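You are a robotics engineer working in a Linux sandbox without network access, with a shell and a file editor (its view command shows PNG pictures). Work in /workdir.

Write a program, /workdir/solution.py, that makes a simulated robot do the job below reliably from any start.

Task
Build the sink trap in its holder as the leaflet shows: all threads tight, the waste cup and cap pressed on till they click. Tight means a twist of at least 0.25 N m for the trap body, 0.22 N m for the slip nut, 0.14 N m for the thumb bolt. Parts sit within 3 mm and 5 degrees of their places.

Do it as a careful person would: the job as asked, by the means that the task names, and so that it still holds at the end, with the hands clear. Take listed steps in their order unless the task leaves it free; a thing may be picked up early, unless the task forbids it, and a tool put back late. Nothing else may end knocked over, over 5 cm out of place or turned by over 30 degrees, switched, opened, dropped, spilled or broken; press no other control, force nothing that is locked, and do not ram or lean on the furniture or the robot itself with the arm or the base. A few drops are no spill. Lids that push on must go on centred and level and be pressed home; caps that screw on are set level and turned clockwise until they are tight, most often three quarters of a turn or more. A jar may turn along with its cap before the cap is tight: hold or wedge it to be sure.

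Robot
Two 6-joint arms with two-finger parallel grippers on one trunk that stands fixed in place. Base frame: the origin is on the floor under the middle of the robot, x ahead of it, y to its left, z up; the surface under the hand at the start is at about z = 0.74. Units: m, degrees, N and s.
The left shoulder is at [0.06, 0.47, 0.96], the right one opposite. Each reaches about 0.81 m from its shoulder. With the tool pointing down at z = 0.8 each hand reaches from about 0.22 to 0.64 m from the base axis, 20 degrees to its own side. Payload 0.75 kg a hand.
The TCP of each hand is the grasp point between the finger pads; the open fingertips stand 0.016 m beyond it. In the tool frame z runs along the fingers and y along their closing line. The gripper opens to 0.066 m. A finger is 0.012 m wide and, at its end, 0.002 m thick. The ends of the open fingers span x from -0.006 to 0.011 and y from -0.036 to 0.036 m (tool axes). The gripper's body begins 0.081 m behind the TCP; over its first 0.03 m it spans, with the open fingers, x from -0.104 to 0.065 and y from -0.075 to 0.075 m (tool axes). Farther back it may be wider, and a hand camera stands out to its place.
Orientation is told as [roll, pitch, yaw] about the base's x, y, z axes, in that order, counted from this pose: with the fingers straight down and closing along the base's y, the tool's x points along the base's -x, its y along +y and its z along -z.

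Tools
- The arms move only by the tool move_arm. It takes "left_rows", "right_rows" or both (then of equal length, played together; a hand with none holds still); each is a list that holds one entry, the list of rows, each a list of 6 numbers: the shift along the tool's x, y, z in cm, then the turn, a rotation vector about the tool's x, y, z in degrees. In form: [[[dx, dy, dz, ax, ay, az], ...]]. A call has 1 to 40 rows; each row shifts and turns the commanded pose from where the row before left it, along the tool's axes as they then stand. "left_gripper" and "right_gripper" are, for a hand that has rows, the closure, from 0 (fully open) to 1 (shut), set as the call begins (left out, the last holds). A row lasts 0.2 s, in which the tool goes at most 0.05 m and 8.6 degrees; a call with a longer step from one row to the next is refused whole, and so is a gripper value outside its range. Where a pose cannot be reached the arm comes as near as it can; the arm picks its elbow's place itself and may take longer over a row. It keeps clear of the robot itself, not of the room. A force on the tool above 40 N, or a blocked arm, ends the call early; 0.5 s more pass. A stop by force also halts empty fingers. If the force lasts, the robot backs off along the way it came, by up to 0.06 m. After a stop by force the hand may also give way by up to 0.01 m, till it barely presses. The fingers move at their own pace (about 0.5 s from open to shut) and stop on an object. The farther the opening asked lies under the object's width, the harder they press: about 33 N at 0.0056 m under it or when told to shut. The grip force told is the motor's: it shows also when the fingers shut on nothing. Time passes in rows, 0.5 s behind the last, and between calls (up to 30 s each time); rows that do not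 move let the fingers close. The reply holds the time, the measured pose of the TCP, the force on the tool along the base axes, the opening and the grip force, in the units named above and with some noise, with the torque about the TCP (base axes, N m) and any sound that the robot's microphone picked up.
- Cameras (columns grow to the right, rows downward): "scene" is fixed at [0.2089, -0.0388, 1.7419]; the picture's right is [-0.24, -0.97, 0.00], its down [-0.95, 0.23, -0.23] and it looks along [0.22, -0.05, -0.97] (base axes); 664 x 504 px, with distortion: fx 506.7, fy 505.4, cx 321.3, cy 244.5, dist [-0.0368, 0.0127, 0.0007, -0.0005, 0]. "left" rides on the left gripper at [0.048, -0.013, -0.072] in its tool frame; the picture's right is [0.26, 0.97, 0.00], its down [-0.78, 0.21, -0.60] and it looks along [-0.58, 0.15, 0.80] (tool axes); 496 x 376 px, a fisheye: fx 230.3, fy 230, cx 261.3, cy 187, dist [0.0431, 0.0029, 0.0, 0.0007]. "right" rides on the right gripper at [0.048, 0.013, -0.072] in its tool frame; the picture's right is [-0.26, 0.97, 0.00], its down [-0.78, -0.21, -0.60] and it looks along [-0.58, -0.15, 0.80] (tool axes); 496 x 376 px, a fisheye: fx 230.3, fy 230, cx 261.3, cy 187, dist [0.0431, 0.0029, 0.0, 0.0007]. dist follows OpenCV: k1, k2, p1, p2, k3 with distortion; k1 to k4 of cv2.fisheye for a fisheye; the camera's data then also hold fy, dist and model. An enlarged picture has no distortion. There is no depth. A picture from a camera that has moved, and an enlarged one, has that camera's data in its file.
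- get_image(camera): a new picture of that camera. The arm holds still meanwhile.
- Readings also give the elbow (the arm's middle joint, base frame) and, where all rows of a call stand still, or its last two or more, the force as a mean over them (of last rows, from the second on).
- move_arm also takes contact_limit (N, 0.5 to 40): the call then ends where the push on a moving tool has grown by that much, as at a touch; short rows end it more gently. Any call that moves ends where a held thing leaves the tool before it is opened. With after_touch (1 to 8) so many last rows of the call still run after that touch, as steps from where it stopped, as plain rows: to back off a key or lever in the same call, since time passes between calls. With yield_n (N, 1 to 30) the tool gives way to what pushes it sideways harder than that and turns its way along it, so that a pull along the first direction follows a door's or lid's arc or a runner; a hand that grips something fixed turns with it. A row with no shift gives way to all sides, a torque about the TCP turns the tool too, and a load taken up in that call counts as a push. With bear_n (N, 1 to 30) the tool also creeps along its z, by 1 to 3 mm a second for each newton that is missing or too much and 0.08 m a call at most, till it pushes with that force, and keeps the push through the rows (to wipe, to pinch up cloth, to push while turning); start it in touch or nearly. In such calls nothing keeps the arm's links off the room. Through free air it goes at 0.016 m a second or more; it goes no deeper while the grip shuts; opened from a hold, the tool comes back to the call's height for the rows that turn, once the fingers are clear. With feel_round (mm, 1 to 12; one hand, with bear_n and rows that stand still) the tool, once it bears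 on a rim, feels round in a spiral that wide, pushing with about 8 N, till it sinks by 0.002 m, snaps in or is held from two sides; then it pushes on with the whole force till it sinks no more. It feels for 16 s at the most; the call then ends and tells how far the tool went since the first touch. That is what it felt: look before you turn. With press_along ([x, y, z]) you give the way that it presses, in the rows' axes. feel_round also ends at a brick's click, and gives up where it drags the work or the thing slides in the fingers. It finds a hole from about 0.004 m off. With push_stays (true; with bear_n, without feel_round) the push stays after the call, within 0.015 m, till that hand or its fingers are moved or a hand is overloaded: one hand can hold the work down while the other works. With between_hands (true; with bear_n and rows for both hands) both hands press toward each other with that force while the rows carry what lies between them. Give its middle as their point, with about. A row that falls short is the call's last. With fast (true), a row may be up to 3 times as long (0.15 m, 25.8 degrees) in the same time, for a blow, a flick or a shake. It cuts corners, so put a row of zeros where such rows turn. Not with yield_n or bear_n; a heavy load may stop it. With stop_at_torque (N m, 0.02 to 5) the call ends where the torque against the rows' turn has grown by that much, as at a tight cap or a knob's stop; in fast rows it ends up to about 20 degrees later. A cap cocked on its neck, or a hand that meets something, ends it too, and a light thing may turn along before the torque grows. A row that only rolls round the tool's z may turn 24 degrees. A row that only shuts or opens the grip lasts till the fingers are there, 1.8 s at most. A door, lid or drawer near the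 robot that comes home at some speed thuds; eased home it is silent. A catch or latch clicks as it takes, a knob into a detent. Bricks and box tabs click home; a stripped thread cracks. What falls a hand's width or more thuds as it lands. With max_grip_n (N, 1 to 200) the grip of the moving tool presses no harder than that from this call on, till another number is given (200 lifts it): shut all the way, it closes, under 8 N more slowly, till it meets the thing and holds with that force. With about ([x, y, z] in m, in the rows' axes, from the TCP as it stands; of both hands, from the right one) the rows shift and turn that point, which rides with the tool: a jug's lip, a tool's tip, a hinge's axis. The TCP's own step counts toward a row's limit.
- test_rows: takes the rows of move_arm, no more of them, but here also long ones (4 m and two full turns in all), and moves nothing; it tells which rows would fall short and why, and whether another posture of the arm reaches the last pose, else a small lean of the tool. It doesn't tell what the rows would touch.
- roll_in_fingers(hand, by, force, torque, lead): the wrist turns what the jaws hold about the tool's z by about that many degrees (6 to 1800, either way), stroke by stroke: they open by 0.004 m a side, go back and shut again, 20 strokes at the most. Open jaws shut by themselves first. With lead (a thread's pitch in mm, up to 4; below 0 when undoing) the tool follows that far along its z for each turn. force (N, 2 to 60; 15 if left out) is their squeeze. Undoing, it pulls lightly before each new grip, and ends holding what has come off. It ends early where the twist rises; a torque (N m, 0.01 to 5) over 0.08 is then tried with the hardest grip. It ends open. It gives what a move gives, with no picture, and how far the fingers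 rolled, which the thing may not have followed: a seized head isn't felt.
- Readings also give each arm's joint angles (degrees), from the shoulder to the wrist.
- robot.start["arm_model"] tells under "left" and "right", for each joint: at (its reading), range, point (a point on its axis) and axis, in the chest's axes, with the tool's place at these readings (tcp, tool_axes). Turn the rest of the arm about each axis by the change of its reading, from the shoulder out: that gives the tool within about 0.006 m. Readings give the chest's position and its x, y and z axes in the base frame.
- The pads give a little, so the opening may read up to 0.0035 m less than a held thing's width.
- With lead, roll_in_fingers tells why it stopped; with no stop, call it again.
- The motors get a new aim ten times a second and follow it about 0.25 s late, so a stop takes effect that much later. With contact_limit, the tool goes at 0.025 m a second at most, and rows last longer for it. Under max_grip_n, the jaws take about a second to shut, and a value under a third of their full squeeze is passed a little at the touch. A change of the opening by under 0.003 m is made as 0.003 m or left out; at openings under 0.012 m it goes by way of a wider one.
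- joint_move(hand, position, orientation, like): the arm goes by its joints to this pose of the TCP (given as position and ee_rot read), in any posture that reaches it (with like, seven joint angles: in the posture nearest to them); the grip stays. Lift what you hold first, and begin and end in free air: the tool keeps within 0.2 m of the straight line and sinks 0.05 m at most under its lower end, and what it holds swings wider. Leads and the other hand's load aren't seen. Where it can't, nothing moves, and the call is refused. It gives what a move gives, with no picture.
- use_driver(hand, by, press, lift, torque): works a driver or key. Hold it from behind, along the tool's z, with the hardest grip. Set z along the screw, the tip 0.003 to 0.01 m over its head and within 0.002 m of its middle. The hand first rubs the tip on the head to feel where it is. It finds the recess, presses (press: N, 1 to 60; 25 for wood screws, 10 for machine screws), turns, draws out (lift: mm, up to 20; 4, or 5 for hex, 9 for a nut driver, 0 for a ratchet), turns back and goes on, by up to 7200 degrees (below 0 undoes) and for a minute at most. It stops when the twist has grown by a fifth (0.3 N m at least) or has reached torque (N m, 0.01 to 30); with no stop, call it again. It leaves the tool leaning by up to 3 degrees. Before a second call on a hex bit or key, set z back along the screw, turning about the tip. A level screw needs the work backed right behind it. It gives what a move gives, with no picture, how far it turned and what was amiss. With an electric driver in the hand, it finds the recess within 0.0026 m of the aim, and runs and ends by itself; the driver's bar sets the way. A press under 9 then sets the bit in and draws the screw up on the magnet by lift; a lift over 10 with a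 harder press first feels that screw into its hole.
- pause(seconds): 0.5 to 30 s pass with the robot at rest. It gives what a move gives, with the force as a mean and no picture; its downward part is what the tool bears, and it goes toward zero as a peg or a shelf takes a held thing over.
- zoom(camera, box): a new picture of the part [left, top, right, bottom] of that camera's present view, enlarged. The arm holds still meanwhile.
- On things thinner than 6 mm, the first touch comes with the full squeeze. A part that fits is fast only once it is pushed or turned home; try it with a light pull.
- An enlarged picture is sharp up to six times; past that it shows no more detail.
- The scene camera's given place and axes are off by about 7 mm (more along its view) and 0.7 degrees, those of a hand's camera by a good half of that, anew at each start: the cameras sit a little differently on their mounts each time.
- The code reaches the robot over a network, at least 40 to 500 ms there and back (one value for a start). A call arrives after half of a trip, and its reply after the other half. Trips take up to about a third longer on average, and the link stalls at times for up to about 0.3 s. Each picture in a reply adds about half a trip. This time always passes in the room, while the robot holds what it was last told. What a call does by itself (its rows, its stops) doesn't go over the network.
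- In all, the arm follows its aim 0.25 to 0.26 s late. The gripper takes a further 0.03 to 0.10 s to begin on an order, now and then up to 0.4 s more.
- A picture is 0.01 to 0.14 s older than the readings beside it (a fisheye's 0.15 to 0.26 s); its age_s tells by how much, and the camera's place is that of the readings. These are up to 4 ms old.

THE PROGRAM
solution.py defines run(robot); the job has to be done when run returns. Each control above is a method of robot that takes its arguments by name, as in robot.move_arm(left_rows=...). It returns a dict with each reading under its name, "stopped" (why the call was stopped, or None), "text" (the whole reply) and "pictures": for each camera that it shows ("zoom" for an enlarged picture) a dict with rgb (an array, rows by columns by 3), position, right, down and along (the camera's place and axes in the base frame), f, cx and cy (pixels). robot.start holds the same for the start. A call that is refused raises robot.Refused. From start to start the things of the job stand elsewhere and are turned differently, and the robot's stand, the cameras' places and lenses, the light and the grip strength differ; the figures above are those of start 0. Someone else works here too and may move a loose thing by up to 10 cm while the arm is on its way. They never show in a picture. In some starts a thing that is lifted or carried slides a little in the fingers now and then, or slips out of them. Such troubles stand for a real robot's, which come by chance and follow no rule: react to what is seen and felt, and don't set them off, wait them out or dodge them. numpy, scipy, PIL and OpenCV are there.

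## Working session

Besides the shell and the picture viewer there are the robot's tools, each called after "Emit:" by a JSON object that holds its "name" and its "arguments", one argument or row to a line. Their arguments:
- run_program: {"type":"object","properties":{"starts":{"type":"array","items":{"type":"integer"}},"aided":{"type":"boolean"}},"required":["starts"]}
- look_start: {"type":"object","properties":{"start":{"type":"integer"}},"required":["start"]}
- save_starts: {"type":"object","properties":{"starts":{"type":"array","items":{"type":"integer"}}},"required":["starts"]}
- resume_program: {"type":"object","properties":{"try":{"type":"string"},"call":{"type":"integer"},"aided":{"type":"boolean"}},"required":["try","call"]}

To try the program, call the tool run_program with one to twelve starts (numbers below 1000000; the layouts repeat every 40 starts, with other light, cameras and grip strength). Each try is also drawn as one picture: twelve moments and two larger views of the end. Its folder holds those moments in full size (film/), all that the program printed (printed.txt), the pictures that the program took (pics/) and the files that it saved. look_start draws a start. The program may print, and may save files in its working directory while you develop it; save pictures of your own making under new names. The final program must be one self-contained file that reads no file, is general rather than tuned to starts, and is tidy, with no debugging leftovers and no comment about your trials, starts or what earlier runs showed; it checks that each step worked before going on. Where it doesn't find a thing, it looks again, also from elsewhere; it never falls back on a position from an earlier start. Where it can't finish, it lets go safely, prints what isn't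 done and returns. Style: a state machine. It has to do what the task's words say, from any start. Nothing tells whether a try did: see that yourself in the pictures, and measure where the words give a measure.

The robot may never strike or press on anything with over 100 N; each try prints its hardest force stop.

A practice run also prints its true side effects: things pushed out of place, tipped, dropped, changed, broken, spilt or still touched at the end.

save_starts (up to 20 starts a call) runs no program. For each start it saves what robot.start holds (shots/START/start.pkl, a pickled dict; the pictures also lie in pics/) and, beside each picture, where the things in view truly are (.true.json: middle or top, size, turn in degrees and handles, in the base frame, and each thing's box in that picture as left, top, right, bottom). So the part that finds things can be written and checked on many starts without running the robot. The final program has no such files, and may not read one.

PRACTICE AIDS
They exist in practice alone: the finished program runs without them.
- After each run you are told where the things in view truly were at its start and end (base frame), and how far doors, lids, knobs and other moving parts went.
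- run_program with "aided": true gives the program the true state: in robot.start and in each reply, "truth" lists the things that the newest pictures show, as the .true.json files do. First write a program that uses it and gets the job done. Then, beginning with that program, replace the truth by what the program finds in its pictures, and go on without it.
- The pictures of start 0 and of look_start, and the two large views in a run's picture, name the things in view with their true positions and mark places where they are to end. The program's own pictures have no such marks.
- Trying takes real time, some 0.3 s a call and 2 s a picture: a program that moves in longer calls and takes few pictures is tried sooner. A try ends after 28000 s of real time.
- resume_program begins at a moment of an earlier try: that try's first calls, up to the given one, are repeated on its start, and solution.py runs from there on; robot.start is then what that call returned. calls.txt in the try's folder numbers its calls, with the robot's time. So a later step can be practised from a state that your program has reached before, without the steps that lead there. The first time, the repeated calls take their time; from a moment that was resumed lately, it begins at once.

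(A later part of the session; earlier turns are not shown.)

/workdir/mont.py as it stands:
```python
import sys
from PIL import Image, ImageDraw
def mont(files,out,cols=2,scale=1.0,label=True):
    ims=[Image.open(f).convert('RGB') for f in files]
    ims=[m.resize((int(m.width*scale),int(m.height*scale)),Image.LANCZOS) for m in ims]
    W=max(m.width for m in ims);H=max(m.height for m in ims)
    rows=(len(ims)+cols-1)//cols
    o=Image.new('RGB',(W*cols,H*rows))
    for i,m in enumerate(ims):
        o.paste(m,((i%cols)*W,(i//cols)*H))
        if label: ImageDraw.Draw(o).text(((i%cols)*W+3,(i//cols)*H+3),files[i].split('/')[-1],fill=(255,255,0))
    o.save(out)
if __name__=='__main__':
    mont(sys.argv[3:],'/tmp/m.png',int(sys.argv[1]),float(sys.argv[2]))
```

```bash
cd /workdir && cat src/f_seeing.py src/e_collect.py test/common.py test/survey.py
```

```text
# ------------------------------------------------------------------------------------------ seeing

GOOD_FIT, FAIR_FIT = 0.74, 0.56
WORK_AREA = np.array([(-0.27, -0.40), (0.21, 0.42)])  # corners about the holder's place on the board
SCENE_CAMERA_DOUBT = (0.45, (4.5, 4.5, 7))


def stitched_view(link, corners, resolution=0.6 * MM):
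    """Enlarged pictures from the scene camera, joined into one view that covers the corners."""
    plain = View.of(link.robot.start["pictures"]["scene"])
    along = corners.mean(0) - plain.eye
    zoom = np.clip(norm(along) / resolution / plain.focal, 1, 5.5)
    right = unit(np.cross(along, np.cross(corners[1] - corners[0], along)))
    pose = shift(*plain.eye)
    pose[:3, :3] = np.c_[right, np.cross(unit(along), right), unit(along)]
    span = View(plain.rgb, zoom * plain.focal, (0, 0), pose).pixels(corners)
    width, height = np.minimum(np.ptp(span, axis=0), 2200).astype(int)
    view = View(np.zeros((height, width, 3), np.uint8), zoom * plain.focal, -span.min(0), pose)
    wanted = cv2.convexHull(plain.pixels(corners).astype(np.float32))
    first, last = np.maximum(wanted.min((0, 1)), 0), np.minimum(wanted.max((0, 1)), plain.size)
    size = plain.size / zoom
    counts = np.ceil((last - first) / (0.92 * size)).astype(int)
    deepest = np.zeros((height, width), np.uint8)
    for index in np.ndindex(*counts):
        corner = np.clip(first + (last - first) * (np.array(index) + 0.5) / counts - size / 2, 0, plain.size - size)
        box = corner + size * np.array([(0, 0), (1, 0), (1, 1), (0, 1)])
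        if cv2.intersectConvexConvex(wanted, box.astype(np.float32))[0] > 0.02 * size.prod():
            tile = link.zoom("scene", [*box[0], *box[2]])
            warp = partial(cv2.warpPerspective, M=view.projection @ inverse(tile.projection), dsize=(width, height))
            rows, columns = (np.minimum(np.arange(n), np.arange(n)[::-1]) for n in tile.rgb.shape[:2])
            depth = warp(np.minimum(np.minimum.outer(rows, columns), 255).astype(np.uint8))
            view.rgb[depth > deepest] = warp(tile.rgb, flags=cv2.INTER_CUBIC)[depth > deepest]
            deepest = np.maximum(deepest, depth)
    return view


def blue_board(view):
    """The board's rough pose, from the largest blue patch."""
    count, labels, stats, _ = cv2.connectedComponentsWithStats(view.masks["blue"].astype(np.uint8))
    if count < 2:
        raise Setback("the blue board is not in sight")
    patch = view.on_level(np.argwhere(labels == 1 + stats[1:, cv2.CC_STAT_AREA].argmax())[:, ::-1], BOARD_TOP)
    corners = cv2.boxPoints(cv2.minAreaRect(patch[:, :2].astype(np.float32))).astype(float)
    x, y = min(corners[1] - corners[0], corners[2] - corners[1], key=norm)
    return shift(*corners.mean(0), BOARD_TOP) @ rz(np.arctan(y / x)) @ shift(x=-np.mean(BOARD_OUTLINE[:2]) * MM)


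def best_fit(fits, enough, things=None):
    """The best of the fits; they are made one by one until one is good enough."""
    best = None
    for fit in fits:
        if best is None or fit.quality(things) > best.quality(things):
            best = fit
        if best.quality(things) > enough:
            break
    return best


def fit_alone(view, things, blockers, freedoms, tries=1):
    """Fits things in a view whose camera is known: from where they are, then after coarse searches."""
    def fits():
        for attempt in range(1 + tries):
            fit = Fit(view, things, blockers, freedoms)
            if attempt:
                fit.hunt(0, rounds=6, spacing=7)
            yield fit.refine()
    return best_fit(fits(), 0.84)


def locate_board(view, world):
    """Fits the board and the holder in a scene view, and mends the view's camera pose by them."""
    world.straighten()
    standing = [world.holder, *world.trap]
    freedoms = [Freedom.within([world.board], view.pose, *SCENE_CAMERA_DOUBT),
                Freedom.within([world.board], world.board.pose, (0, 0, 2), (10, 10, 0))]

    def fits():
        for _ in range(4):
            fit = Fit(view, [world.board], [], freedoms)
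            for k, scale in ((1, 1.0), (0, 1.2), (1, 0.2), (0, 0.4)):
                fit.hunt(k, rounds=5, spacing=20, scale=scale)
            yield fit.refine().refine()

    fit = best_fit(fits(), GOOD_FIT)
    if fit.quality() < FAIR_FIT:
        raise Setback("the board's outline is not clear")
    world.board.pose = fit.placed(world.board, slice(1, None))
    view.pose = inverse(fit.motion(world.board, slice(1))) @ view.pose
    if not world.trap:
        world.holder.pose = world.board.pose
    nearby = Freedom.within(standing, world.holder.pose, (0, 0, 2), (4, 4, 0))
    fit = fit_alone(view, standing, [], [nearby])
    if fit.quality([world.holder]) < GOOD_FIT:
        spots = np.mgrid[-0.12:0.121:0.04, -0.12:0.121:0.04].reshape(2, -1).T
        for x, y in spots[np.argsort(norm(spots))]:
            other = Fit(view, standing, [], [Freedom.within(standing, world.holder.pose, (0, 0, 15), (40, 40, 0))])
            other.state[0, 3:5] = x / 0.04, y / 0.04
            other.hunt(0, rounds=8, scale=0.6)
            fit = max(fit, other.refine(), key=lambda one: one.quality([world.holder]))
            if fit.quality([world.holder]) > GOOD_FIT:
                break
    if fit.quality([world.holder]) < FAIR_FIT:
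        raise Setback("the holder is not in sight")
    for thing, pose in [(thing, fit.placed(thing)) for thing in standing]:
        thing.pose = pose


def rest_turns(part, fallen):
    """The orientations in which a part may be found; after a fall it may lie any way."""
    yaws = rz(circle(16))
    turns = list(yaws[:16 // part.sides] if part.sides else yaws[:1]) if part.stands or fallen else []
    if part.height < 25 * MM and part.colour != "black":
        turns += list(rz(circle(4)) @ ry(17 * DEG))
    if fallen and not part.reversible:
        turns += [turn @ rx(np.pi) for turn in turns]
    rolls = part.lying or ((0,) if fallen and part.height > 15 * MM else ())
    for roll in rolls + ((180,) if part.sides == 1 else ()):
        turns += list(yaws[:8 if part.reversible else 16] @ ry(np.pi / 2) @ rz(roll * DEG))
    centred = np.array(turns) @ shift(z=-part.height / 2)
    return raised(centred, -apply(centred, part.shape.skin)[..., 2].min(1))


def scan(view, world, part, area, fallen):
    """Slides the part's outline over an area of the table; gives the likeliest poses, the best first."""
    distance = norm(apply(world.board.pose, np.r_[area.mean(0), 0]) - view.eye)
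    pixel, mask = distance / view.focal, view.masks[part.colour]
    window = int(norm(np.subtract(*part.shape.bounds)) / pixel)
    busy, tinted = (cv2.blur(image.astype(np.float32), (window, window)) for image in (view.edge_map[0], mask))
    spots = np.mgrid[area[0, 0]:area[1, 0]:4 * pixel, area[0, 1]:area[1, 1]:4 * pixel].reshape(2, -1).T
    spots = apply(world.board.pose, np.c_[spots, np.zeros(len(spots))])
    spots[:, 2] = np.minimum(world.ground_level(spots), BOARD_TOP + (7.5 * MM if part.colour == "black" else 0))
    seen = view.pixels(spots + UP * min(part.height / 2, 30 * MM))
    places = view.index(seen)
    likely = (view.shows(seen, window / 4) & (busy.take(places, mode="clip") > 1.2 / window)
              & (tinted.take(places, mode="clip") > 0.04))
    spots, places, found = spots[likely], places[likely], []
    cells = np.floor((spots[:, :2] - spots[:, :2].min(0, initial=1)) / max(0.16 * distance, 50 * MM)) @ (1, 1000)
    turns = rest_turns(part, fallen)
    for cell in np.unique(cells):
        members, moves = spots[cells == cell], places[cells == cell]
        middle = np.argmin(norm(members - members.mean(0)))
        for turn in turns:
            pose = shift(*members[middle]) @ turn
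            points, tangents, _ = outline(view, [Thing(part.name, part.shape, pose)], [], 8 * MM / pixel)
            edges, core = (view.index(view.pixels(p))[:, None] + (moves - moves[middle])
                           for p in (points, apply(pose, part.shape.core[::2])))
            score = view.closeness(edges, view.normals(points, tangents), 7) - 0.4 * len(points)
            score[mask.take(core, mode="clip").mean(0) < 0.35] = 0
            for _ in range(2):
                best = score.argmax()
                if score[best] > 0:
                    found.append((score[best], shift(*members[best]) @ turn))
                score[(abs(members - members[best]) < 25 * MM).all(1)] = 0
    return [pose for _, pose in sorted(found, key=lambda entry: -entry[0])]


def candidates(view, world, part, area, blockers, fallen):
    """The poses in which the part fits well, each with its evidence. A level one is believed sooner."""
    tried, found = [], []
    for pose in scan(view, world, part, area, fallen):
        middle = part.middle(pose)[:3, 3]
        if sum(norm(middle - other) < 20 * MM for other in tried) >= 2:
            continue
        tried.append(middle)
        thing = Thing(part.name, part.shape, pose)
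        for lean, tries, belief in ((8, 1, 0.0), (6, 0, 0.9), (0.7, 0, 1.0)):
            thing.pose = world.rested(part, thing.pose, level_within=4 if lean > 1 else 25)
            fit = fit_alone(view, [thing], blockers, loose_freedoms(part, thing, lean, 2.5), tries)
            thing.pose = fit.placed(thing)
            if fit.quality() < FAIR_FIT - 0.1:
                break
            if belief and fit.quality() > FAIR_FIT and shows_colour(view, part, thing.pose, blockers):
                found.append((belief * (fit.weights - FAIR_FIT).sum(), thing.pose))
        if len(tried) == 10:
            break
    return found


def shows_colour(view, part, pose, blockers):
    core = apply(pose, part.shape.core)
    core = core[view.shows(view.pixels(core)) & ~hidden(core, view.eye, blockers)]
    return len(core) > 2 and view.masks[part.colour].take(view.index(view.pixels(core))).mean() > 0.45


def loose_freedoms(part, thing, lean, slide):
    """A loose part may lean, turn and slide on the ground, and spin about its own axis."""
    middle = part.middle(thing.pose)
    return [Freedom.within([thing], shift(*middle[:3, 3]), (lean, lean, 7), (slide, slide, 0.6 + lean / 10)),
            Freedom.within([thing], middle, (0, 0, 8), 0)]


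def find_parts(view, world, parts, area, blockers=(), fallen=False):
    """Finds these parts in a view and notes them as loose; the best evidence has the first choice."""
    blockers = [world.holder, *world.trap, *blockers]
    kinds = {part.shape: part for part in parts}
    found = {shape: candidates(view, world, part, area, blockers, fallen) for shape, part in kinds.items()}
    offers = [(evidence, part, pose) for part in parts for evidence, pose in found[part.shape]]
    for _, part, pose in sorted(offers, key=lambda offer: -offer[0]):
        others = [*world.loose.values(), *world.trap]
        gaps = [norm((part.middle(pose) - PARTS[thing.name].middle(thing.pose))[:2, 3]) for thing in others]
        overlap = np.mean(clearance(apply(pose, part.shape.core), 0, others) < 0)
        if part.name not in world.loose and min(gaps, default=1) > 20 * MM and overlap < 0.15:
            world.loose[part.name] = Thing(part.name, part.shape, pose)


def clearance(points, radii, things, enough=40 * MM):
    """For each ball (or point) the gap to the nearest of the things; wider gaps count as `enough`."""
    flat, radii = points.reshape(-1, 3), np.broadcast_to(radii, points.shape[:-1]).ravel()
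    gaps = np.full(len(flat), enough)
    for thing in things:
        local, (low, high) = apply(inverse(thing.pose), flat), thing.shape.bounds
        x, y, z = np.maximum(low - local, local - high).T
        near = np.flatnonzero(np.maximum(np.maximum(x, y), z) - radii < gaps)
        gaps[near] = np.minimum(gaps[near], thing.shape.distance(local[near]) - radii[near])
    return gaps.reshape(points.shape[:-1])


def stitched_view(link, corners, resolution=0.55 * MM):
    """Enlarged pictures from the scene camera, joined into one view that covers the corners."""
    plain = View.of(link.robot.start["pictures"]["scene"])
    along = corners.mean(0) - plain.eye
    zoom = np.clip(norm(along) / resolution / plain.focal, 1, 5.5)
    right = unit(np.cross(along, np.cross(corners[1] - corners[0], along)))
    pose = shift(*plain.eye)
    pose[:3, :3] = np.c_[right, np.cross(unit(along), right), unit(along)]
    view = View(plain.rgb, zoom * plain.focal, (0, 0), pose)
    low, high = view.pixels(corners).min(0), view.pixels(corners).max(0)
    width, height = np.minimum(high - low, 2000).astype(int)
    view = View(np.zeros((height, width, 3), np.uint8), view.focal, -low, pose)
    wanted = cv2.convexHull(plain.pixels(corners).astype(np.float32))
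    first, last = np.maximum(wanted.min((0, 1)), 0), np.minimum(wanted.max((0, 1)), plain.size)
    tile = plain.size / zoom
    counts = np.ceil((last - first) / (0.92 * tile)).astype(int)
    best = np.zeros((height, width), np.uint8)
    for index in np.ndindex(*counts):
        corner = np.clip(first + (last - first) * (np.array(index) + 0.5) / counts - tile / 2, 0, plain.size - tile)
        box = corner + tile * np.array([(0, 0), (1, 0), (1, 1), (0, 1)])
        if cv2.intersectConvexConvex(wanted, box.astype(np.float32))[0] > 0.02 * tile.prod():
            part = link.zoom("scene", [*box[0], *box[2]])
            warp = partial(cv2.warpPerspective, M=view.projection @ inverse(part.projection), dsize=(width, height))
            rows, columns = (np.minimum(np.arange(n), np.arange(n)[::-1]) for n in part.rgb.shape[:2])
            depth = warp(np.minimum(np.minimum.outer(rows, columns), 255).astype(np.uint8))
            view.rgb[depth > best] = warp(part.rgb, flags=cv2.INTER_CUBIC)[depth > best]
            best = np.maximum(best, depth)
    return view


def parking(side, eye):
    """The resting posture that hides least of the table from the scene camera."""
    inward = -np.sign(SHOULDERS[side][1])
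    postures = [backward(side, shift(0.40, -0.52 * inward, 1.02) @ hand_pose(0.0, 10 * DEG))]
    postures += [np.array([waist * inward, -25, 115, 0, 90, 0]) * DEG for waist in (0, -60, 80)]
    x, y = np.meshgrid(np.linspace(0.26, 0.66, 9), np.linspace(-0.48, 0.36, 18))
    rays = unit(np.c_[x.ravel(), y.ravel(), np.full(x.size, BOARD_TOP)] - eye)
    centres, radii = arm_balls(side, np.array(postures), hand_balls(FULL_OPENING))
    away = norm(np.cross((centres - eye)[:, :, None], rays))
    covered = (away < radii[:, None] + 10 * MM).any(1).sum(1)
    return postures[0], postures[np.argmin(covered + np.arange(len(postures)) * 1.5)], covered


def run(robot):
    import pickle, time
    link = Link(robot); arms = {s: Arm(link, s) for s in SHOULDERS}; out = {}
    eye = View.of(robot.start['pictures']['scene']).eye
    for s, a in arms.items():
        rest, park, cov = parking(s, eye)
        t = link.readings['clock']
        a.jump(rest); m0 = a.mount
        t1 = link.readings['clock']
        ok = a.calibrate(); d = twist_between(m0, a.mount)
        a.squeeze(0, rows=6); gf = a.reading('grip_force'); w0 = a.width; a.squeeze(FULL_OPENING)
        if park is not rest: a.travel([park])
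        print(s, cov, ok, (d[3:] * 1e3).round(1), 'gf', gf, w0, 'jump', round(t1 - t, 1), np.degrees(a.joints - park).round(1))
    W, H = View.of(robot.start['pictures']['scene']).size
    v = link.zoom('scene', (0, 0, W, H)); out['whole'] = (v.rgb, v.focal, v.centre, v.pose)
    c = [t for t in robot.start['truth'] if t['name'] == 'trap holder']
    c = np.array(c[0]['centre']) if c else np.array([.5, -.07, 0])
    corners = np.array([(c[0] + x, c[1] + y, z) for z in (.74, .82) for x in (-.26, .21) for y in (.41, -.39)])
    t = time.process_time()
    v = stitched_view(link, corners); out['tiles'] = (v.rgb, v.focal, v.centre, v.pose); print(v.size, time.process_time() - t)
    cv2.imwrite('tiles.png', v.rgb[..., ::-1])
    pickle.dump(out, open('survey.pkl', 'wb'))
import sys,time,pickle,glob,os
os.environ['OMP_NUM_THREADS']='1'
mods=sorted(f for f in glob.glob('/workdir/src/[a-y]_*.py') if 'collect' not in f)
for f in mods: exec(compile(open(f).read(),f,'exec'))
cv2.setNumThreads(1)
np.set_printoptions(precision=2,suppress=True,linewidth=200)
TRUTH=pickle.load(open('/workdir/T.pkl','rb'))
def draw(view,things,blockers=(),im=None):
    im=view.rgb.copy() if im is None else im
    P,_,o=outline(view,list(things),list(blockers),4)
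    for u,i in zip(view.pixels(P),o): cv2.circle(im,tuple(int(round(x*16)) for x in u),12,[(0,255,0),(255,0,255),(255,255,0)][i%3],-1,cv2.LINE_AA,4)
    return im
exec(open('/workdir/test/common.py').read())
for f in sorted(glob.glob('/workdir/runs/*/survey.pkl')):
    s=int(f.split('start')[1].split('/')[0])
    if len(sys.argv)>1 and str(s) not in sys.argv[1:]: continue
    d=pickle.load(open(f,'rb')); t=time.process_time(); w=World()
    w.board.pose=blue_board(View(*d['whole'])); w.holder.pose=w.board.pose.copy(); b0=w.board.pose.copy(); v=View(*d['tiles'])
    try: locate_board(v,w)
    except Setback as e: print(s,e); continue
    t1=time.process_time(); find_parts(v,w,STEPS,WORK_AREA); T=TRUTH[s%40]; c=np.array(T['trap holder']['centre']); msg=''; worst=0
    for p in STEPS:
        if p.name not in w.loose: msg+=f' MISSING {p.name};'; continue
        th=w.loose[p.name]; m=apply(inverse(w.holder.pose),p.middle(th.pose)[:3,3])+[c[0],c[1],BOARD_TOP]
        tr=min([x for n,x in T.items() if x['name'] in p.name],key=lambda x:norm(m-x['centre'])); e=(m-tr['centre'])*1e3; ti=tilt_of(th.pose)/DEG
        if p.reversible: ti=min(ti,180-ti); tr['tilt']=min(tr['tilt'],180-tr['tilt'])
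        if p.name=='trap body': e=(apply(inverse(w.holder.pose),apply(th.pose,np.array([.0147,0,.034])))+[c[0],c[1],BOARD_TOP]-tr['centre'])*1e3 if norm(e)>5 else e
        if norm(e)>4.5 or abs(ti-tr['tilt'])>7: msg+=f' {p.name} {e.round()} tilt {ti:.0f}/{tr["tilt"]};'
        else: worst=max(worst,norm(e))
    print(s,f'{t1-t:.1f}+{time.process_time()-t1:.1f}s',((w.holder.pose[:2,3]-c[:2])*1e3).round(),round(yaw_of(w.board.pose)/DEG,1),'worst',round(worst,1),msg,flush=True)
    cv2.imwrite(f'/tmp/s{s}.png',draw(v,[w.board,w.holder,*w.loose.values()])[...,::-1])
```

Emit:
{"name": "run_program", "arguments": {
  "starts": [48,58,61,62,71,41,42,43,45,46,49,50],
  "aided": true
}}

```text
start 48: the program ran to its end; ended at 27 s after 21 calls; force stops 0; side effects: none; picture: runs/031_start48/film.png
truly, at the start (base frame, m): sediment cup middle [0.503, 0.16, 0.776], turned -90.0 degrees; sealing ring middle [0.408, 0.16, 0.757], turned -90.0 degrees; dip tube middle [0.391, 0.297, 0.795], turned -128.0 degrees; red washer middle [0.271, -0.004, 0.749], turned 70.0 degrees; sealing ring middle [0.408, -0.09, 0.757], turned -90.0 degrees; waste strainer middle [0.519, -0.192, 0.756], turned 16.0 degrees; trap body middle [0.488, 0.255, 0.782], turned -90.0 degrees; slip nut middle [0.291, 0.082, 0.758], turned 24.0 degrees; waste cup middle [0.503, -0.09, 0.768], turned -90.0 degrees; thumb bolt middle [0.286, -0.089, 0.758], turned -141.0 degrees; waste cap middle [0.303, -0.185, 0.755], turned 167.0 degrees; trap holder middle [0.453, 0.035, 0.762], turned -90.0 degrees; blue work board middle [0.418, 0.035, 0.751], turned -90.0 degrees; sink trap leaflet middle [0.701, 0.046, 0.873], turned -91.0 degrees
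truly, at the end (base frame, m): sediment cup middle [0.503, 0.16, 0.776], turned -90.0 degrees; sealing ring middle [0.408, 0.16, 0.757], turned -90.0 degrees; dip tube middle [0.391, 0.297, 0.795], turned -128.0 degrees; red washer middle [0.271, -0.004, 0.749], turned 70.0 degrees; sealing ring middle [0.408, -0.09, 0.757], turned -90.0 degrees; waste strainer middle [0.519, -0.192, 0.756], turned 16.0 degrees; trap body middle [0.488, 0.255, 0.782], turned -90.0 degrees; slip nut middle [0.291, 0.082, 0.758], turned 24.0 degrees; waste cup middle [0.503, -0.09, 0.768], turned -90.0 degrees; thumb bolt middle [0.286, -0.089, 0.758], turned -141.0 degrees; waste cap middle [0.303, -0.185, 0.755], turned 167.0 degrees

start 58: the program ran to its end; ended at 21 s after 19 calls; force stops 0; side effects: none; picture: runs/031_start58/film.png
truly, at the start (base frame, m): sediment cup middle [0.558, 0.14, 0.776], turned 77.0 degrees; sealing ring middle [0.458, 0.11, 0.757], turned -90.0 degrees; dip tube middle [0.402, 0.318, 0.756], turned -178.0 degrees; red washer middle [0.323, 0.173, 0.75], turned -78.0 degrees; sealing ring middle [0.458, -0.14, 0.757], turned -90.0 degrees; waste strainer middle [0.53, -0.285, 0.755], turned -92.0 degrees; trap body middle [0.549, 0.265, 0.773], turned 74.0 degrees; slip nut middle [0.346, 0.238, 0.758], turned 91.0 degrees; waste cup middle [0.566, -0.2, 0.768], turned -125.0 degrees; thumb bolt middle [0.318, -0.129, 0.75], turned 98.0 degrees; waste cap middle [0.326, -0.294, 0.752], turned -38.0 degrees; blue work board middle [0.468, -0.015, 0.751], turned -90.0 degrees; trap holder middle [0.503, -0.015, 0.762], turned -90.0 degrees; sink trap leaflet middle [0.77, -0.047, 0.873], turned -84.0 degrees
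truly, at the end (base frame, m): sediment cup middle [0.558, 0.14, 0.776], turned 77.0 degrees; sealing ring middle [0.458, 0.11, 0.757], turned -90.0 degrees; dip tube middle [0.402, 0.318, 0.756], turned -178.0 degrees; red washer middle [0.323, 0.173, 0.75], turned -78.0 degrees; sealing ring middle [0.458, -0.14, 0.757], turned -90.0 degrees; waste strainer middle [0.53, -0.285, 0.755], turned -92.0 degrees; trap body middle [0.549, 0.265, 0.773], turned 74.0 degrees; slip nut middle [0.346, 0.238, 0.758], turned 91.0 degrees; waste cup middle [0.566, -0.2, 0.768], turned -125.0 degrees; thumb bolt middle [0.318, -0.129, 0.75], turned 98.0 degrees; waste cap middle [0.326, -0.294, 0.752], turned -38.0 degrees

start 61: the program ran to its end; ended at 15 s after 18 calls; force stops 0; side effects: none; picture: runs/031_start61/film.png
truly, at the start (base frame, m): sediment cup middle [0.553, 0.11, 0.776], turned -90.0 degrees; sealing ring middle [0.458, 0.11, 0.757], turned -90.0 degrees; dip tube middle [0.367, 0.243, 0.795], turned 51.0 degrees; red washer middle [0.323, -0.068, 0.75], turned -124.0 degrees; sealing ring middle [0.458, -0.14, 0.757], turned -90.0 degrees; waste strainer middle [0.567, -0.221, 0.756], turned -22.0 degrees; trap body middle [0.547, 0.215, 0.776], turned 8.0 degrees; slip nut middle [0.319, 0.076, 0.756], turned -153.0 degrees; waste cup middle [0.553, -0.14, 0.768], turned -90.0 degrees; thumb bolt middle [0.352, 0.164, 0.758], turned 8.0 degrees; waste cap middle [0.373, -0.204, 0.755], turned -56.0 degrees; blue work board middle [0.468, -0.015, 0.751], turned -90.0 degrees; trap holder middle [0.503, -0.015, 0.762], turned -90.0 degrees
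truly, at the end (base frame, m): sediment cup middle [0.553, 0.11, 0.776], turned -90.0 degrees; sealing ring middle [0.458, 0.11, 0.757], turned -90.0 degrees; dip tube middle [0.367, 0.243, 0.795], turned 51.0 degrees; red washer middle [0.323, -0.068, 0.75], turned -124.0 degrees; sealing ring middle [0.458, -0.14, 0.757], turned -90.0 degrees; waste strainer middle [0.567, -0.221, 0.756], turned -22.0 degrees; trap body middle [0.547, 0.215, 0.776], turned 8.0 degrees; slip nut middle [0.319, 0.076, 0.756], turned -153.0 degrees; waste cup middle [0.553, -0.14, 0.768], turned -90.0 degrees; thumb bolt middle [0.352, 0.164, 0.758], turned 8.0 degrees; waste cap middle [0.373, -0.204, 0.755], turned -56.0 degrees

start 62: the program ran to its end; ended at 25 s after 19 calls; force stops 0; side effects: none; picture: runs/031_start62/film.png
truly, at the start (base frame, m): sediment cup middle [0.496, 0.108, 0.776], turned -17.0 degrees; sealing ring middle [0.408, 0.06, 0.757], turned -90.0 degrees; dip tube middle [0.339, 0.131, 0.795], turned -160.0 degrees; red washer middle [0.405, 0.141, 0.751], turned -164.0 degrees; sealing ring middle [0.408, -0.19, 0.757], turned -90.0 degrees; waste strainer middle [0.513, -0.321, 0.756], turned 12.0 degrees; trap body middle [0.504, 0.217, 0.768], turned 133.0 degrees; slip nut middle [0.29, -0.157, 0.758], turned -123.0 degrees; waste cup middle [0.503, -0.19, 0.768], turned -90.0 degrees; thumb bolt middle [0.337, -0.07, 0.758], turned 103.0 degrees; waste cap middle [0.394, -0.336, 0.753], turned 85.0 degrees; blue work board middle [0.418, -0.065, 0.751], turned -90.0 degrees; trap holder middle [0.453, -0.065, 0.762], turned -90.0 degrees; sink trap leaflet middle [0.701, -0.025, 0.873], turned -98.0 degrees
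truly, at the end (base frame, m): sediment cup middle [0.496, 0.108, 0.776], turned -17.0 degrees; sealing ring middle [0.408, 0.06, 0.757], turned -90.0 degrees; dip tube middle [0.339, 0.131, 0.795], turned -160.0 degrees; red washer middle [0.405, 0.141, 0.751], turned -164.0 degrees; sealing ring middle [0.408, -0.19, 0.757], turned -90.0 degrees; waste strainer middle [0.513, -0.321, 0.756], turned 12.0 degrees; trap body middle [0.504, 0.217, 0.768], turned 133.0 degrees; slip nut middle [0.29, -0.157, 0.758], turned -123.0 degrees; waste cup middle [0.503, -0.19, 0.768], turned -90.0 degrees; thumb bolt middle [0.337, -0.07, 0.758], turned 103.0 degrees; waste cap middle [0.394, -0.336, 0.753], turned 85.0 degrees

start 71: the program ran to its end; ended at 22 s after 18 calls; force stops 0; side effects: none; picture: runs/031_start71/film.png
truly, at the start (base frame, m): sediment cup middle [0.586, 0.018, 0.776], turned 94.0 degrees; sealing ring middle [0.508, 0.01, 0.757], turned -90.0 degrees; dip tube middle [0.403, 0.124, 0.795], turned -16.0 degrees; red washer middle [0.503, 0.113, 0.751], turned -142.0 degrees; sealing ring middle [0.508, -0.24, 0.757], turned -90.0 degrees; waste strainer middle [0.596, -0.36, 0.756], turned 166.0 degrees; trap body middle [0.594, 0.164, 0.774], turned 90.0 degrees; slip nut middle [0.395, -0.135, 0.758], turned -107.0 degrees; waste cup middle [0.603, -0.24, 0.768], turned -90.0 degrees; thumb bolt middle [0.515, -0.371, 0.758], turned 23.0 degrees; waste cap middle [0.44, -0.249, 0.755], turned -11.0 degrees; blue work board middle [0.518, -0.115, 0.751], turned -90.0 degrees; trap holder middle [0.553, -0.115, 0.762], turned -90.0 degrees
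truly, at the end (base frame, m): sediment cup middle [0.586, 0.018, 0.776], turned 94.0 degrees; sealing ring middle [0.508, 0.01, 0.757], turned -90.0 degrees; dip tube middle [0.403, 0.124, 0.795], turned -16.0 degrees; red washer middle [0.503, 0.113, 0.751], turned -142.0 degrees; sealing ring middle [0.508, -0.24, 0.757], turned -90.0 degrees; waste strainer middle [0.596, -0.36, 0.756], turned 166.0 degrees; trap body middle [0.594, 0.164, 0.774], turned 90.0 degrees; slip nut middle [0.395, -0.135, 0.758], turned -107.0 degrees; waste cup middle [0.603, -0.24, 0.768], turned -90.0 degrees; thumb bolt middle [0.515, -0.371, 0.758], turned 23.0 degrees; waste cap middle [0.44, -0.249, 0.755], turned -11.0 degrees

start 41: the program ran to its end; ended at 19 s after 19 calls; force stops 0; side effects: none; picture: runs/031_start41/film.png
truly, at the start (base frame, m): sediment cup middle [0.553, 0.11, 0.776], turned -90.0 degrees; sealing ring middle [0.458, 0.11, 0.757], turned -90.0 degrees; dip tube middle [0.439, 0.196, 0.795], turned -115.0 degrees; red washer middle [0.344, 0.243, 0.751], turned -177.0 degrees; sealing ring middle [0.458, -0.14, 0.757], turned -90.0 degrees; waste strainer middle [0.515, -0.238, 0.756], turned -28.0 degrees; trap body middle [0.524, 0.205, 0.776], turned 43.0 degrees; slip nut middle [0.345, 0.034, 0.758], turned -172.0 degrees; waste cup middle [0.553, -0.14, 0.768], turned -90.0 degrees; thumb bolt middle [0.357, -0.187, 0.758], turned 112.0 degrees; waste cap middle [0.382, -0.267, 0.755], turned 20.0 degrees; blue work board middle [0.468, -0.015, 0.751], turned -90.0 degrees; trap holder middle [0.503, -0.015, 0.762], turned -90.0 degrees
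truly, at the end (base frame, m): sediment cup middle [0.553, 0.11, 0.776], turned -90.0 degrees; sealing ring middle [0.458, 0.11, 0.757], turned -90.0 degrees; dip tube middle [0.439, 0.196, 0.795], turned -115.0 degrees; red washer middle [0.344, 0.243, 0.751], turned -177.0 degrees; sealing ring middle [0.458, -0.14, 0.757], turned -90.0 degrees; waste strainer middle [0.515, -0.238, 0.756], turned -28.0 degrees; trap body middle [0.524, 0.205, 0.776], turned 43.0 degrees; slip nut middle [0.345, 0.034, 0.758], turned -172.0 degrees; waste cup middle [0.553, -0.14, 0.768], turned -90.0 degrees; thumb bolt middle [0.357, -0.187, 0.758], turned 112.0 degrees; waste cap middle [0.382, -0.267, 0.755], turned 20.0 degrees

start 42: the program ran to its end; ended at 17 s after 20 calls; force stops 0; side effects: none; picture: runs/031_start42/film.png
truly, at the start (base frame, m): sediment cup middle [0.603, 0.11, 0.776], turned -90.0 degrees; sealing ring middle [0.508, 0.11, 0.757], turned -90.0 degrees; dip tube middle [0.396, 0.191, 0.795], turned 28.0 degrees; red washer middle [0.394, -0.062, 0.751], turned 34.0 degrees; sealing ring middle [0.508, -0.14, 0.757], turned -90.0 degrees; waste strainer middle [0.599, -0.272, 0.756], turned 28.0 degrees; trap body middle [0.588, 0.205, 0.782], turned -90.0 degrees; slip nut middle [0.405, 0.048, 0.758], turned -118.0 degrees; waste cup middle [0.603, -0.14, 0.768], turned -90.0 degrees; thumb bolt middle [0.381, -0.158, 0.758], turned 16.0 degrees; waste cap middle [0.369, -0.27, 0.753], turned -83.0 degrees; blue work board middle [0.518, -0.015, 0.751], turned -90.0 degrees; trap holder middle [0.553, -0.015, 0.762], turned -90.0 degrees
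truly, at the end (base frame, m): sediment cup middle [0.603, 0.11, 0.776], turned -90.0 degrees; sealing ring middle [0.508, 0.11, 0.757], turned -90.0 degrees; dip tube middle [0.396, 0.191, 0.795], turned 28.0 degrees; red washer middle [0.394, -0.062, 0.751], turned 34.0 degrees; sealing ring middle [0.508, -0.14, 0.757], turned -90.0 degrees; waste strainer middle [0.599, -0.272, 0.756], turned 28.0 degrees; trap body middle [0.588, 0.205, 0.782], turned -90.0 degrees; slip nut middle [0.405, 0.048, 0.758], turned -118.0 degrees; waste cup middle [0.603, -0.14, 0.768], turned -90.0 degrees; thumb bolt middle [0.381, -0.158, 0.758], turned 16.0 degrees; waste cap middle [0.369, -0.27, 0.753], turned -83.0 degrees

start 43: the program ran to its end; ended at 15 s after 15 calls; force stops 0; side effects: none; picture: runs/031_start43/film.png
truly, at the start (base frame, m): sediment cup middle [0.553, 0.06, 0.776], turned -90.0 degrees; sealing ring middle [0.458, 0.06, 0.757], turned -90.0 degrees; dip tube middle [0.441, 0.171, 0.795], turned 176.0 degrees; red washer middle [0.316, 0.168, 0.748], turned 48.0 degrees; sealing ring middle [0.458, -0.19, 0.757], turned -90.0 degrees; waste strainer middle [0.533, -0.312, 0.756], turned 176.0 degrees; trap body middle [0.538, 0.155, 0.782], turned -90.0 degrees; slip nut middle [0.317, -0.054, 0.756], turned -147.0 degrees; waste cup middle [0.553, -0.19, 0.768], turned -90.0 degrees; thumb bolt middle [0.384, 0.205, 0.756], turned 74.0 degrees; waste cap middle [0.339, -0.203, 0.755], turned 50.0 degrees; blue work board middle [0.468, -0.065, 0.751], turned -90.0 degrees; trap holder middle [0.503, -0.065, 0.762], turned -90.0 degrees; sink trap leaflet middle [0.757, 0.019, 0.873], turned -94.0 degrees
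truly, at the end (base frame, m): sediment cup middle [0.553, 0.06, 0.776], turned -90.0 degrees; sealing ring middle [0.458, 0.06, 0.757], turned -90.0 degrees; dip tube middle [0.441, 0.171, 0.795], turned 176.0 degrees; red washer middle [0.316, 0.168, 0.748], turned 48.0 degrees; sealing ring middle [0.458, -0.19, 0.757], turned -90.0 degrees; waste strainer middle [0.533, -0.312, 0.756], turned 176.0 degrees; trap body middle [0.538, 0.155, 0.782], turned -90.0 degrees; slip nut middle [0.317, -0.054, 0.756], turned -147.0 degrees; waste cup middle [0.553, -0.19, 0.768], turned -90.0 degrees; thumb bolt middle [0.384, 0.205, 0.756], turned 74.0 degrees; waste cap middle [0.339, -0.203, 0.755], turned 50.0 degrees

start 45: the program ran to its end; ended at 14 s after 17 calls; force stops 0; side effects: none; picture: runs/031_start45/film.png
truly, at the start (base frame, m): sediment cup middle [0.553, 0.11, 0.776], turned -90.0 degrees; sealing ring middle [0.458, 0.11, 0.757], turned -90.0 degrees; dip tube middle [0.459, 0.206, 0.795], turned 100.0 degrees; red washer middle [0.332, 0.241, 0.749], turned 121.0 degrees; sealing ring middle [0.458, -0.14, 0.757], turned -90.0 degrees; waste strainer middle [0.542, -0.261, 0.756], turned -112.0 degrees; trap body middle [0.628, 0.263, 0.768], turned 17.0 degrees; slip nut middle [0.313, -0.171, 0.755], turned -21.0 degrees; waste cup middle [0.568, -0.138, 0.768], turned 134.0 degrees; thumb bolt middle [0.431, 0.265, 0.75], turned 29.0 degrees; waste cap middle [0.384, -0.092, 0.755], turned -15.0 degrees; blue work board middle [0.468, -0.015, 0.751], turned -90.0 degrees; trap holder middle [0.503, -0.015, 0.762], turned -90.0 degrees
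truly, at the end (base frame, m): sediment cup middle [0.553, 0.11, 0.776], turned -90.0 degrees; sealing ring middle [0.458, 0.11, 0.757], turned -90.0 degrees; dip tube middle [0.459, 0.206, 0.795], turned 100.0 degrees; red washer middle [0.332, 0.241, 0.749], turned 121.0 degrees; sealing ring middle [0.458, -0.14, 0.757], turned -90.0 degrees; waste strainer middle [0.542, -0.261, 0.756], turned -112.0 degrees; trap body middle [0.628, 0.263, 0.768], turned 17.0 degrees; slip nut middle [0.313, -0.171, 0.755], turned -21.0 degrees; waste cup middle [0.568, -0.138, 0.768], turned 134.0 degrees; thumb bolt middle [0.431, 0.265, 0.75], turned 29.0 degrees; waste cap middle [0.384, -0.092, 0.755], turned -15.0 degrees

start 46: the program ran to its end; ended at 17 s after 21 calls; force stops 0; side effects: none; picture: runs/031_start46/film.png
truly, at the start (base frame, m): sediment cup middle [0.484, 0.078, 0.776], turned 6.0 degrees; sealing ring middle [0.408, 0.06, 0.757], turned -90.0 degrees; dip tube middle [0.372, 0.155, 0.795], turned -94.0 degrees; red washer middle [0.271, 0.097, 0.749], turned -129.0 degrees; sealing ring middle [0.408, -0.19, 0.757], turned -90.0 degrees; waste strainer middle [0.473, -0.293, 0.756], turned -146.0 degrees; trap body middle [0.496, 0.182, 0.776], turned -30.0 degrees; slip nut middle [0.309, -0.012, 0.758], turned 47.0 degrees; waste cup middle [0.503, -0.19, 0.768], turned -90.0 degrees; thumb bolt middle [0.289, -0.334, 0.758], turned -18.0 degrees; waste cap middle [0.342, -0.211, 0.755], turned -172.0 degrees; trap holder middle [0.453, -0.065, 0.762], turned -90.0 degrees; blue work board middle [0.418, -0.065, 0.751], turned -90.0 degrees
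truly, at the end (base frame, m): sediment cup middle [0.484, 0.078, 0.776], turned 6.0 degrees; sealing ring middle [0.408, 0.06, 0.757], turned -90.0 degrees; dip tube middle [0.372, 0.155, 0.795], turned -94.0 degrees; red washer middle [0.271, 0.097, 0.749], turned -129.0 degrees; sealing ring middle [0.408, -0.19, 0.757], turned -90.0 degrees; waste strainer middle [0.473, -0.293, 0.756], turned -146.0 degrees; trap body middle [0.496, 0.182, 0.776], turned -30.0 degrees; slip nut middle [0.309, -0.012, 0.758], turned 47.0 degrees; waste cup middle [0.503, -0.19, 0.768], turned -90.0 degrees; thumb bolt middle [0.289, -0.334, 0.758], turned -18.0 degrees; waste cap middle [0.342, -0.211, 0.755], turned -172.0 degrees

start 49: the program ran to its end; ended at 16 s after 15 calls; force stops 0; side effects: none; picture: runs/031_start49/film.png
truly, at the start (base frame, m): sediment cup middle [0.503, 0.06, 0.776], turned -90.0 degrees; sealing ring middle [0.408, 0.06, 0.757], turned -90.0 degrees; dip tube middle [0.303, -0.026, 0.795], turned 100.0 degrees; red washer middle [0.318, 0.065, 0.751], turned -90.0 degrees; sealing ring middle [0.408, -0.19, 0.757], turned -90.0 degrees; waste strainer middle [0.502, -0.3, 0.756], turned -139.0 degrees; trap body middle [0.49, 0.188, 0.776], turned 67.0 degrees; slip nut middle [0.294, 0.145, 0.758], turned -89.0 degrees; waste cup middle [0.503, -0.19, 0.768], turned -90.0 degrees; thumb bolt middle [0.285, -0.108, 0.758], turned 4.0 degrees; waste cap middle [0.418, -0.293, 0.755], turned 47.0 degrees; trap holder middle [0.453, -0.065, 0.762], turned -90.0 degrees; blue work board middle [0.418, -0.065, 0.751], turned -90.0 degrees; sink trap leaflet middle [0.691, -0.108, 0.873], turned -94.0 degrees
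truly, at the end (base frame, m): sediment cup middle [0.503, 0.06, 0.776], turned -90.0 degrees; sealing ring middle [0.408, 0.06, 0.757], turned -90.0 degrees; dip tube middle [0.303, -0.026, 0.795], turned 100.0 degrees; red washer middle [0.318, 0.065, 0.751], turned -90.0 degrees; sealing ring middle [0.408, -0.19, 0.757], turned -90.0 degrees; waste strainer middle [0.502, -0.3, 0.756], turned -139.0 degrees; trap body middle [0.49, 0.188, 0.776], turned 67.0 degrees; slip nut middle [0.294, 0.145, 0.758], turned -89.0 degrees; waste cup middle [0.503, -0.19, 0.768], turned -90.0 degrees; thumb bolt middle [0.285, -0.108, 0.758], turned 4.0 degrees; waste cap middle [0.418, -0.293, 0.755], turned 47.0 degrees

start 50: the program ran to its end; ended at 15 s after 18 calls; force stops 0; side effects: none; picture: runs/031_start50/film.png
truly, at the start (base frame, m): sediment cup middle [0.503, 0.06, 0.776], turned -90.0 degrees; sealing ring middle [0.408, 0.06, 0.757], turned -90.0 degrees; dip tube middle [0.282, -0.102, 0.795], turned -84.0 degrees; red washer middle [0.267, 0.045, 0.749], turned 61.0 degrees; sealing ring middle [0.408, -0.19, 0.757], turned -90.0 degrees; waste strainer middle [0.48, -0.295, 0.756], turned 45.0 degrees; trap body middle [0.475, 0.155, 0.776], turned -58.0 degrees; slip nut middle [0.323, -0.02, 0.758], turned -90.0 degrees; waste cup middle [0.503, -0.19, 0.768], turned -90.0 degrees; thumb bolt middle [0.339, 0.134, 0.758], turned 89.0 degrees; waste cap middle [0.324, -0.25, 0.755], turned -169.0 degrees; blue work board middle [0.418, -0.065, 0.751], turned -90.0 degrees; trap holder middle [0.453, -0.065, 0.762], turned -90.0 degrees; sink trap leaflet middle [0.686, 0.01, 0.873], turned -89.0 degrees
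truly, at the end (base frame, m): sediment cup middle [0.503, 0.06, 0.776], turned -90.0 degrees; sealing ring middle [0.408, 0.06, 0.757], turned -90.0 degrees; dip tube middle [0.282, -0.102, 0.795], turned -84.0 degrees; red washer middle [0.267, 0.045, 0.749], turned 61.0 degrees; sealing ring middle [0.408, -0.19, 0.757], turned -90.0 degrees; waste strainer middle [0.48, -0.295, 0.756], turned 45.0 degrees; trap body middle [0.475, 0.155, 0.776], turned -58.0 degrees; slip nut middle [0.323, -0.02, 0.758], turned -90.0 degrees; waste cup middle [0.503, -0.19, 0.768], turned -90.0 degrees; thumb bolt middle [0.339, 0.134, 0.758], turned 89.0 degrees; waste cap middle [0.324, -0.25, 0.755], turned -169.0 degrees
```

```bash
cd /workdir && cat runs/031_*/out.txt | cut -c1-150 && time python3 test/survey.py 48 58 61 62 71 41 42 43 45 46 49 50
```

```text
left [0 0 0 0] True [-0.7 -0.8  1.3] gf 24.9 0.0 jump 2.0 [-0.   0.8 -0.2 -0.   0.3 -0.1]
right [0 0 0 0] True [-3.3  0.1 -0.4] gf 25.2 0.0 jump 2.3 [ 0.2  0.5  0.1 -0.2 -0.1  0.1]
[1517  936] 0.8541526290000001
left [0 0 0 0] True [-0.2 -1.5 -3.3] gf 26.0 0.0 jump 1.9 [ 0.1  0.7 -0.  -0.2  0.  -0. ]
right [0 0 0 0] True [ 6.1  5.1 -8.4] gf 25.3 0.0 jump 2.1 [-0.   0.7 -0.  -0.1 -0.1 -0. ]
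[1607  889] 1.084767861
left [0 0 0 0] True [  7.8  -5.8 -10.8] gf 25.4 0.0 jump 1.9 [-0.1  0.8 -0.  -0.1  0.  -0.2]
right [0 0 0 0] True [-1.7 -2.   3. ] gf 26.2 0.0 jump 2.0 [ 0.1  0.9 -0.1 -0.2  0.3  0.1]
[1640  874] 0.646713383
left [0 0 0 0] True [  6.6   4.4 -12.1] gf 25.6 0.0 jump 1.8 [-0.   0.7  0.  -0.1  0.  -0.1]
right [0 0 0 0] True [0.7 1.2 0.3] gf 25.4 0.0 jump 2.0 [ 0.1  0.8 -0.  -0.1 -0.   0.2]
[1590  942] 0.739191082
left [0 0 0 0] True [-7.6  4.7  8.8] gf 25.2 0.0 jump 2.2 [-0.1  0.7 -0.2 -0.   0.2 -0.3]
right [0 0 0 3] True [ 3.1 -0.8  3.5] gf 24.8 0.0 jump 1.9 [ 0.   0.7  0.1 -0.1 -0.1  0.2]
[1655  894] 1.008577328
left [0 0 0 0] True [ 0.4 -0.5 -4.3] gf 26.1 0.0 jump 1.5 [-0.1  0.7 -0.   0.1  0.1 -0.1]
right [44 46 32 50] True [-4.5 -3.2  5.5] gf 23.1 0.0 jump 2.2 [ 0.1 -0.5  0.1 -0.1  0.   0.1]
[1538  924] 0.959247126
left [0 0 0 0] True [ 2.   0.8 -2.4] gf 20.3 0.0 jump 2.2 [-0.   0.7 -0.2 -0.1  0.1 -0.2]
right [0 0 0 0] True [1.9 0.4 1.6] gf 20.4 0.0 jump 1.8 [-0.1  0.8 -0.2  0.2  0.1  0.1]
[1625  878] 0.6613463
left [0 0 0 0] True [ 0.7  0.5 -3.2] gf 25.6 0.0 jump 2.1 [-0.2  0.7 -0.1  0.1  0.  -0.1]
right [0 6 0 0] True [1.  0.6 2.4] gf 23.7 0.0 jump 1.5 [ 0.1  0.7 -0.1 -0.  -0.   0.3]
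[1552  977] 0.820787427
left [0 0 0 0] True [1.6 0.2 4.2] gf 24.2 0.0 jump 1.9 [-0.   0.7 -0.1 -0.1  0.1  0.1]
right [106 104  25   0] True [-5.7  1.9 10.4] gf 24.2 0.0 jump 1.8 [ 0.2 -0.2  0.1 -0.  -0.2  0.1]
[1373 1094] 0.9249663349999999
left [0 0 0 0] True [ 0.5  1.1 -8.7] gf 25.7 0.0 jump 1.9 [-0.1  0.6 -0.   0.  -0.1  0.1]
right [0 0 0 1] True [-7.8 -1.3  2.1] gf 25.4 0.0 jump 2.0 [ 0.   0.8 -0.1 -0.2  0.2  0. ]
[1576  888] 0.760655815
left [64 83  0  0] True [-0.1 -4.4 -3.9] gf 25.6 0.0 jump 2.1 [-0.1 -0.3  0.2  0.1 -0.2  0.1]
right [0 0 0 0] True [-4.5 -3.3  6. ] gf 24.6 0.0 jump 2.2 [ 0.1  0.6  0.1  0.  -0.2  0.1]
[1329 1241] 0.738868448
left [0 0 0 0] True [-1.8 -5.9 -4.8] gf 26.1 0.0 jump 2.0 [-0.   0.7 -0.   0.1 -0.1 -0. ]
right [0 0 0 0] True [-0.7  2.6 -0.3] gf 24.5 0.0 jump 2.2 [-0.   0.6 -0.  -0.1 -0.   0.1]
[1617  873] 0.75059039
41 1.1+12.8s [ 5. 20.] 0.5 worst 2.7  red washer [-1. -0.  2.] tilt 8/0;
42 0.7+12.5s [-2.  2.] -0.1 worst 1.0  waste cap [-1.  1.  4.] tilt 13/17;
43 0.6+13.4s [-4. -6.] -0.4 worst 1.1  red washer [-1. -0.  5.] tilt 14/15; thumb bolt [-1.  2. -1.] tilt 89/113;
45 0.7+13.0s [-2. -3.] -0.2 worst 1.1  trap body [-155. -292.   38.] tilt 11/109; slip nut [-2.  0.  3.] tilt 0/12; waste cap [-2. -1. 14.] tilt 0/0;
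46 0.6+13.1s [14. -0.] 0.2 worst 1.5 
48 0.5+11.5s [-0.  4.] 0.2 worst 1.4  upper sealing ring [ -0. 250.   0.] tilt 0/0; waste cap [237. 488.  -0.] tilt 0/0;
49 0.4+11.2s [-7. -4.] 0.4 worst 2.4  red washer [-0.  0.  4.] tilt 11/0;
50 0.5+12.3s [-5. -5.] 0.7 worst 1.9 
58 0.5+12.7s [0. 1.] 0.2 worst 1.0  trap body [ 6. 15. -4.] tilt 90/80;
61 0.4+11.4s [1. 2.] 0.7 worst 2.3  trap body [ 169. -282.  -11.] tilt 89/90;
62 0.5+14.6s [-12.  -3.] -0.1 worst 0.9  trap body [  -6. -400.   14.] tilt 1/108; waste cap [114. 413.   6.] tilt 16/19;
71 0.5+12.9s [-2. -9.] -0.4 worst 0.9  trap body [-1.  2. -0.] tilt 90/79;
real	2m40.377s
user	2m38.396s
sys	0m1.920s
```

```bash
cd /workdir && python3 mont.py 2 0.6 /tmp/s45.png /tmp/s61.png /tmp/s62.png /tmp/s48.png
```

```text
(no output)
```

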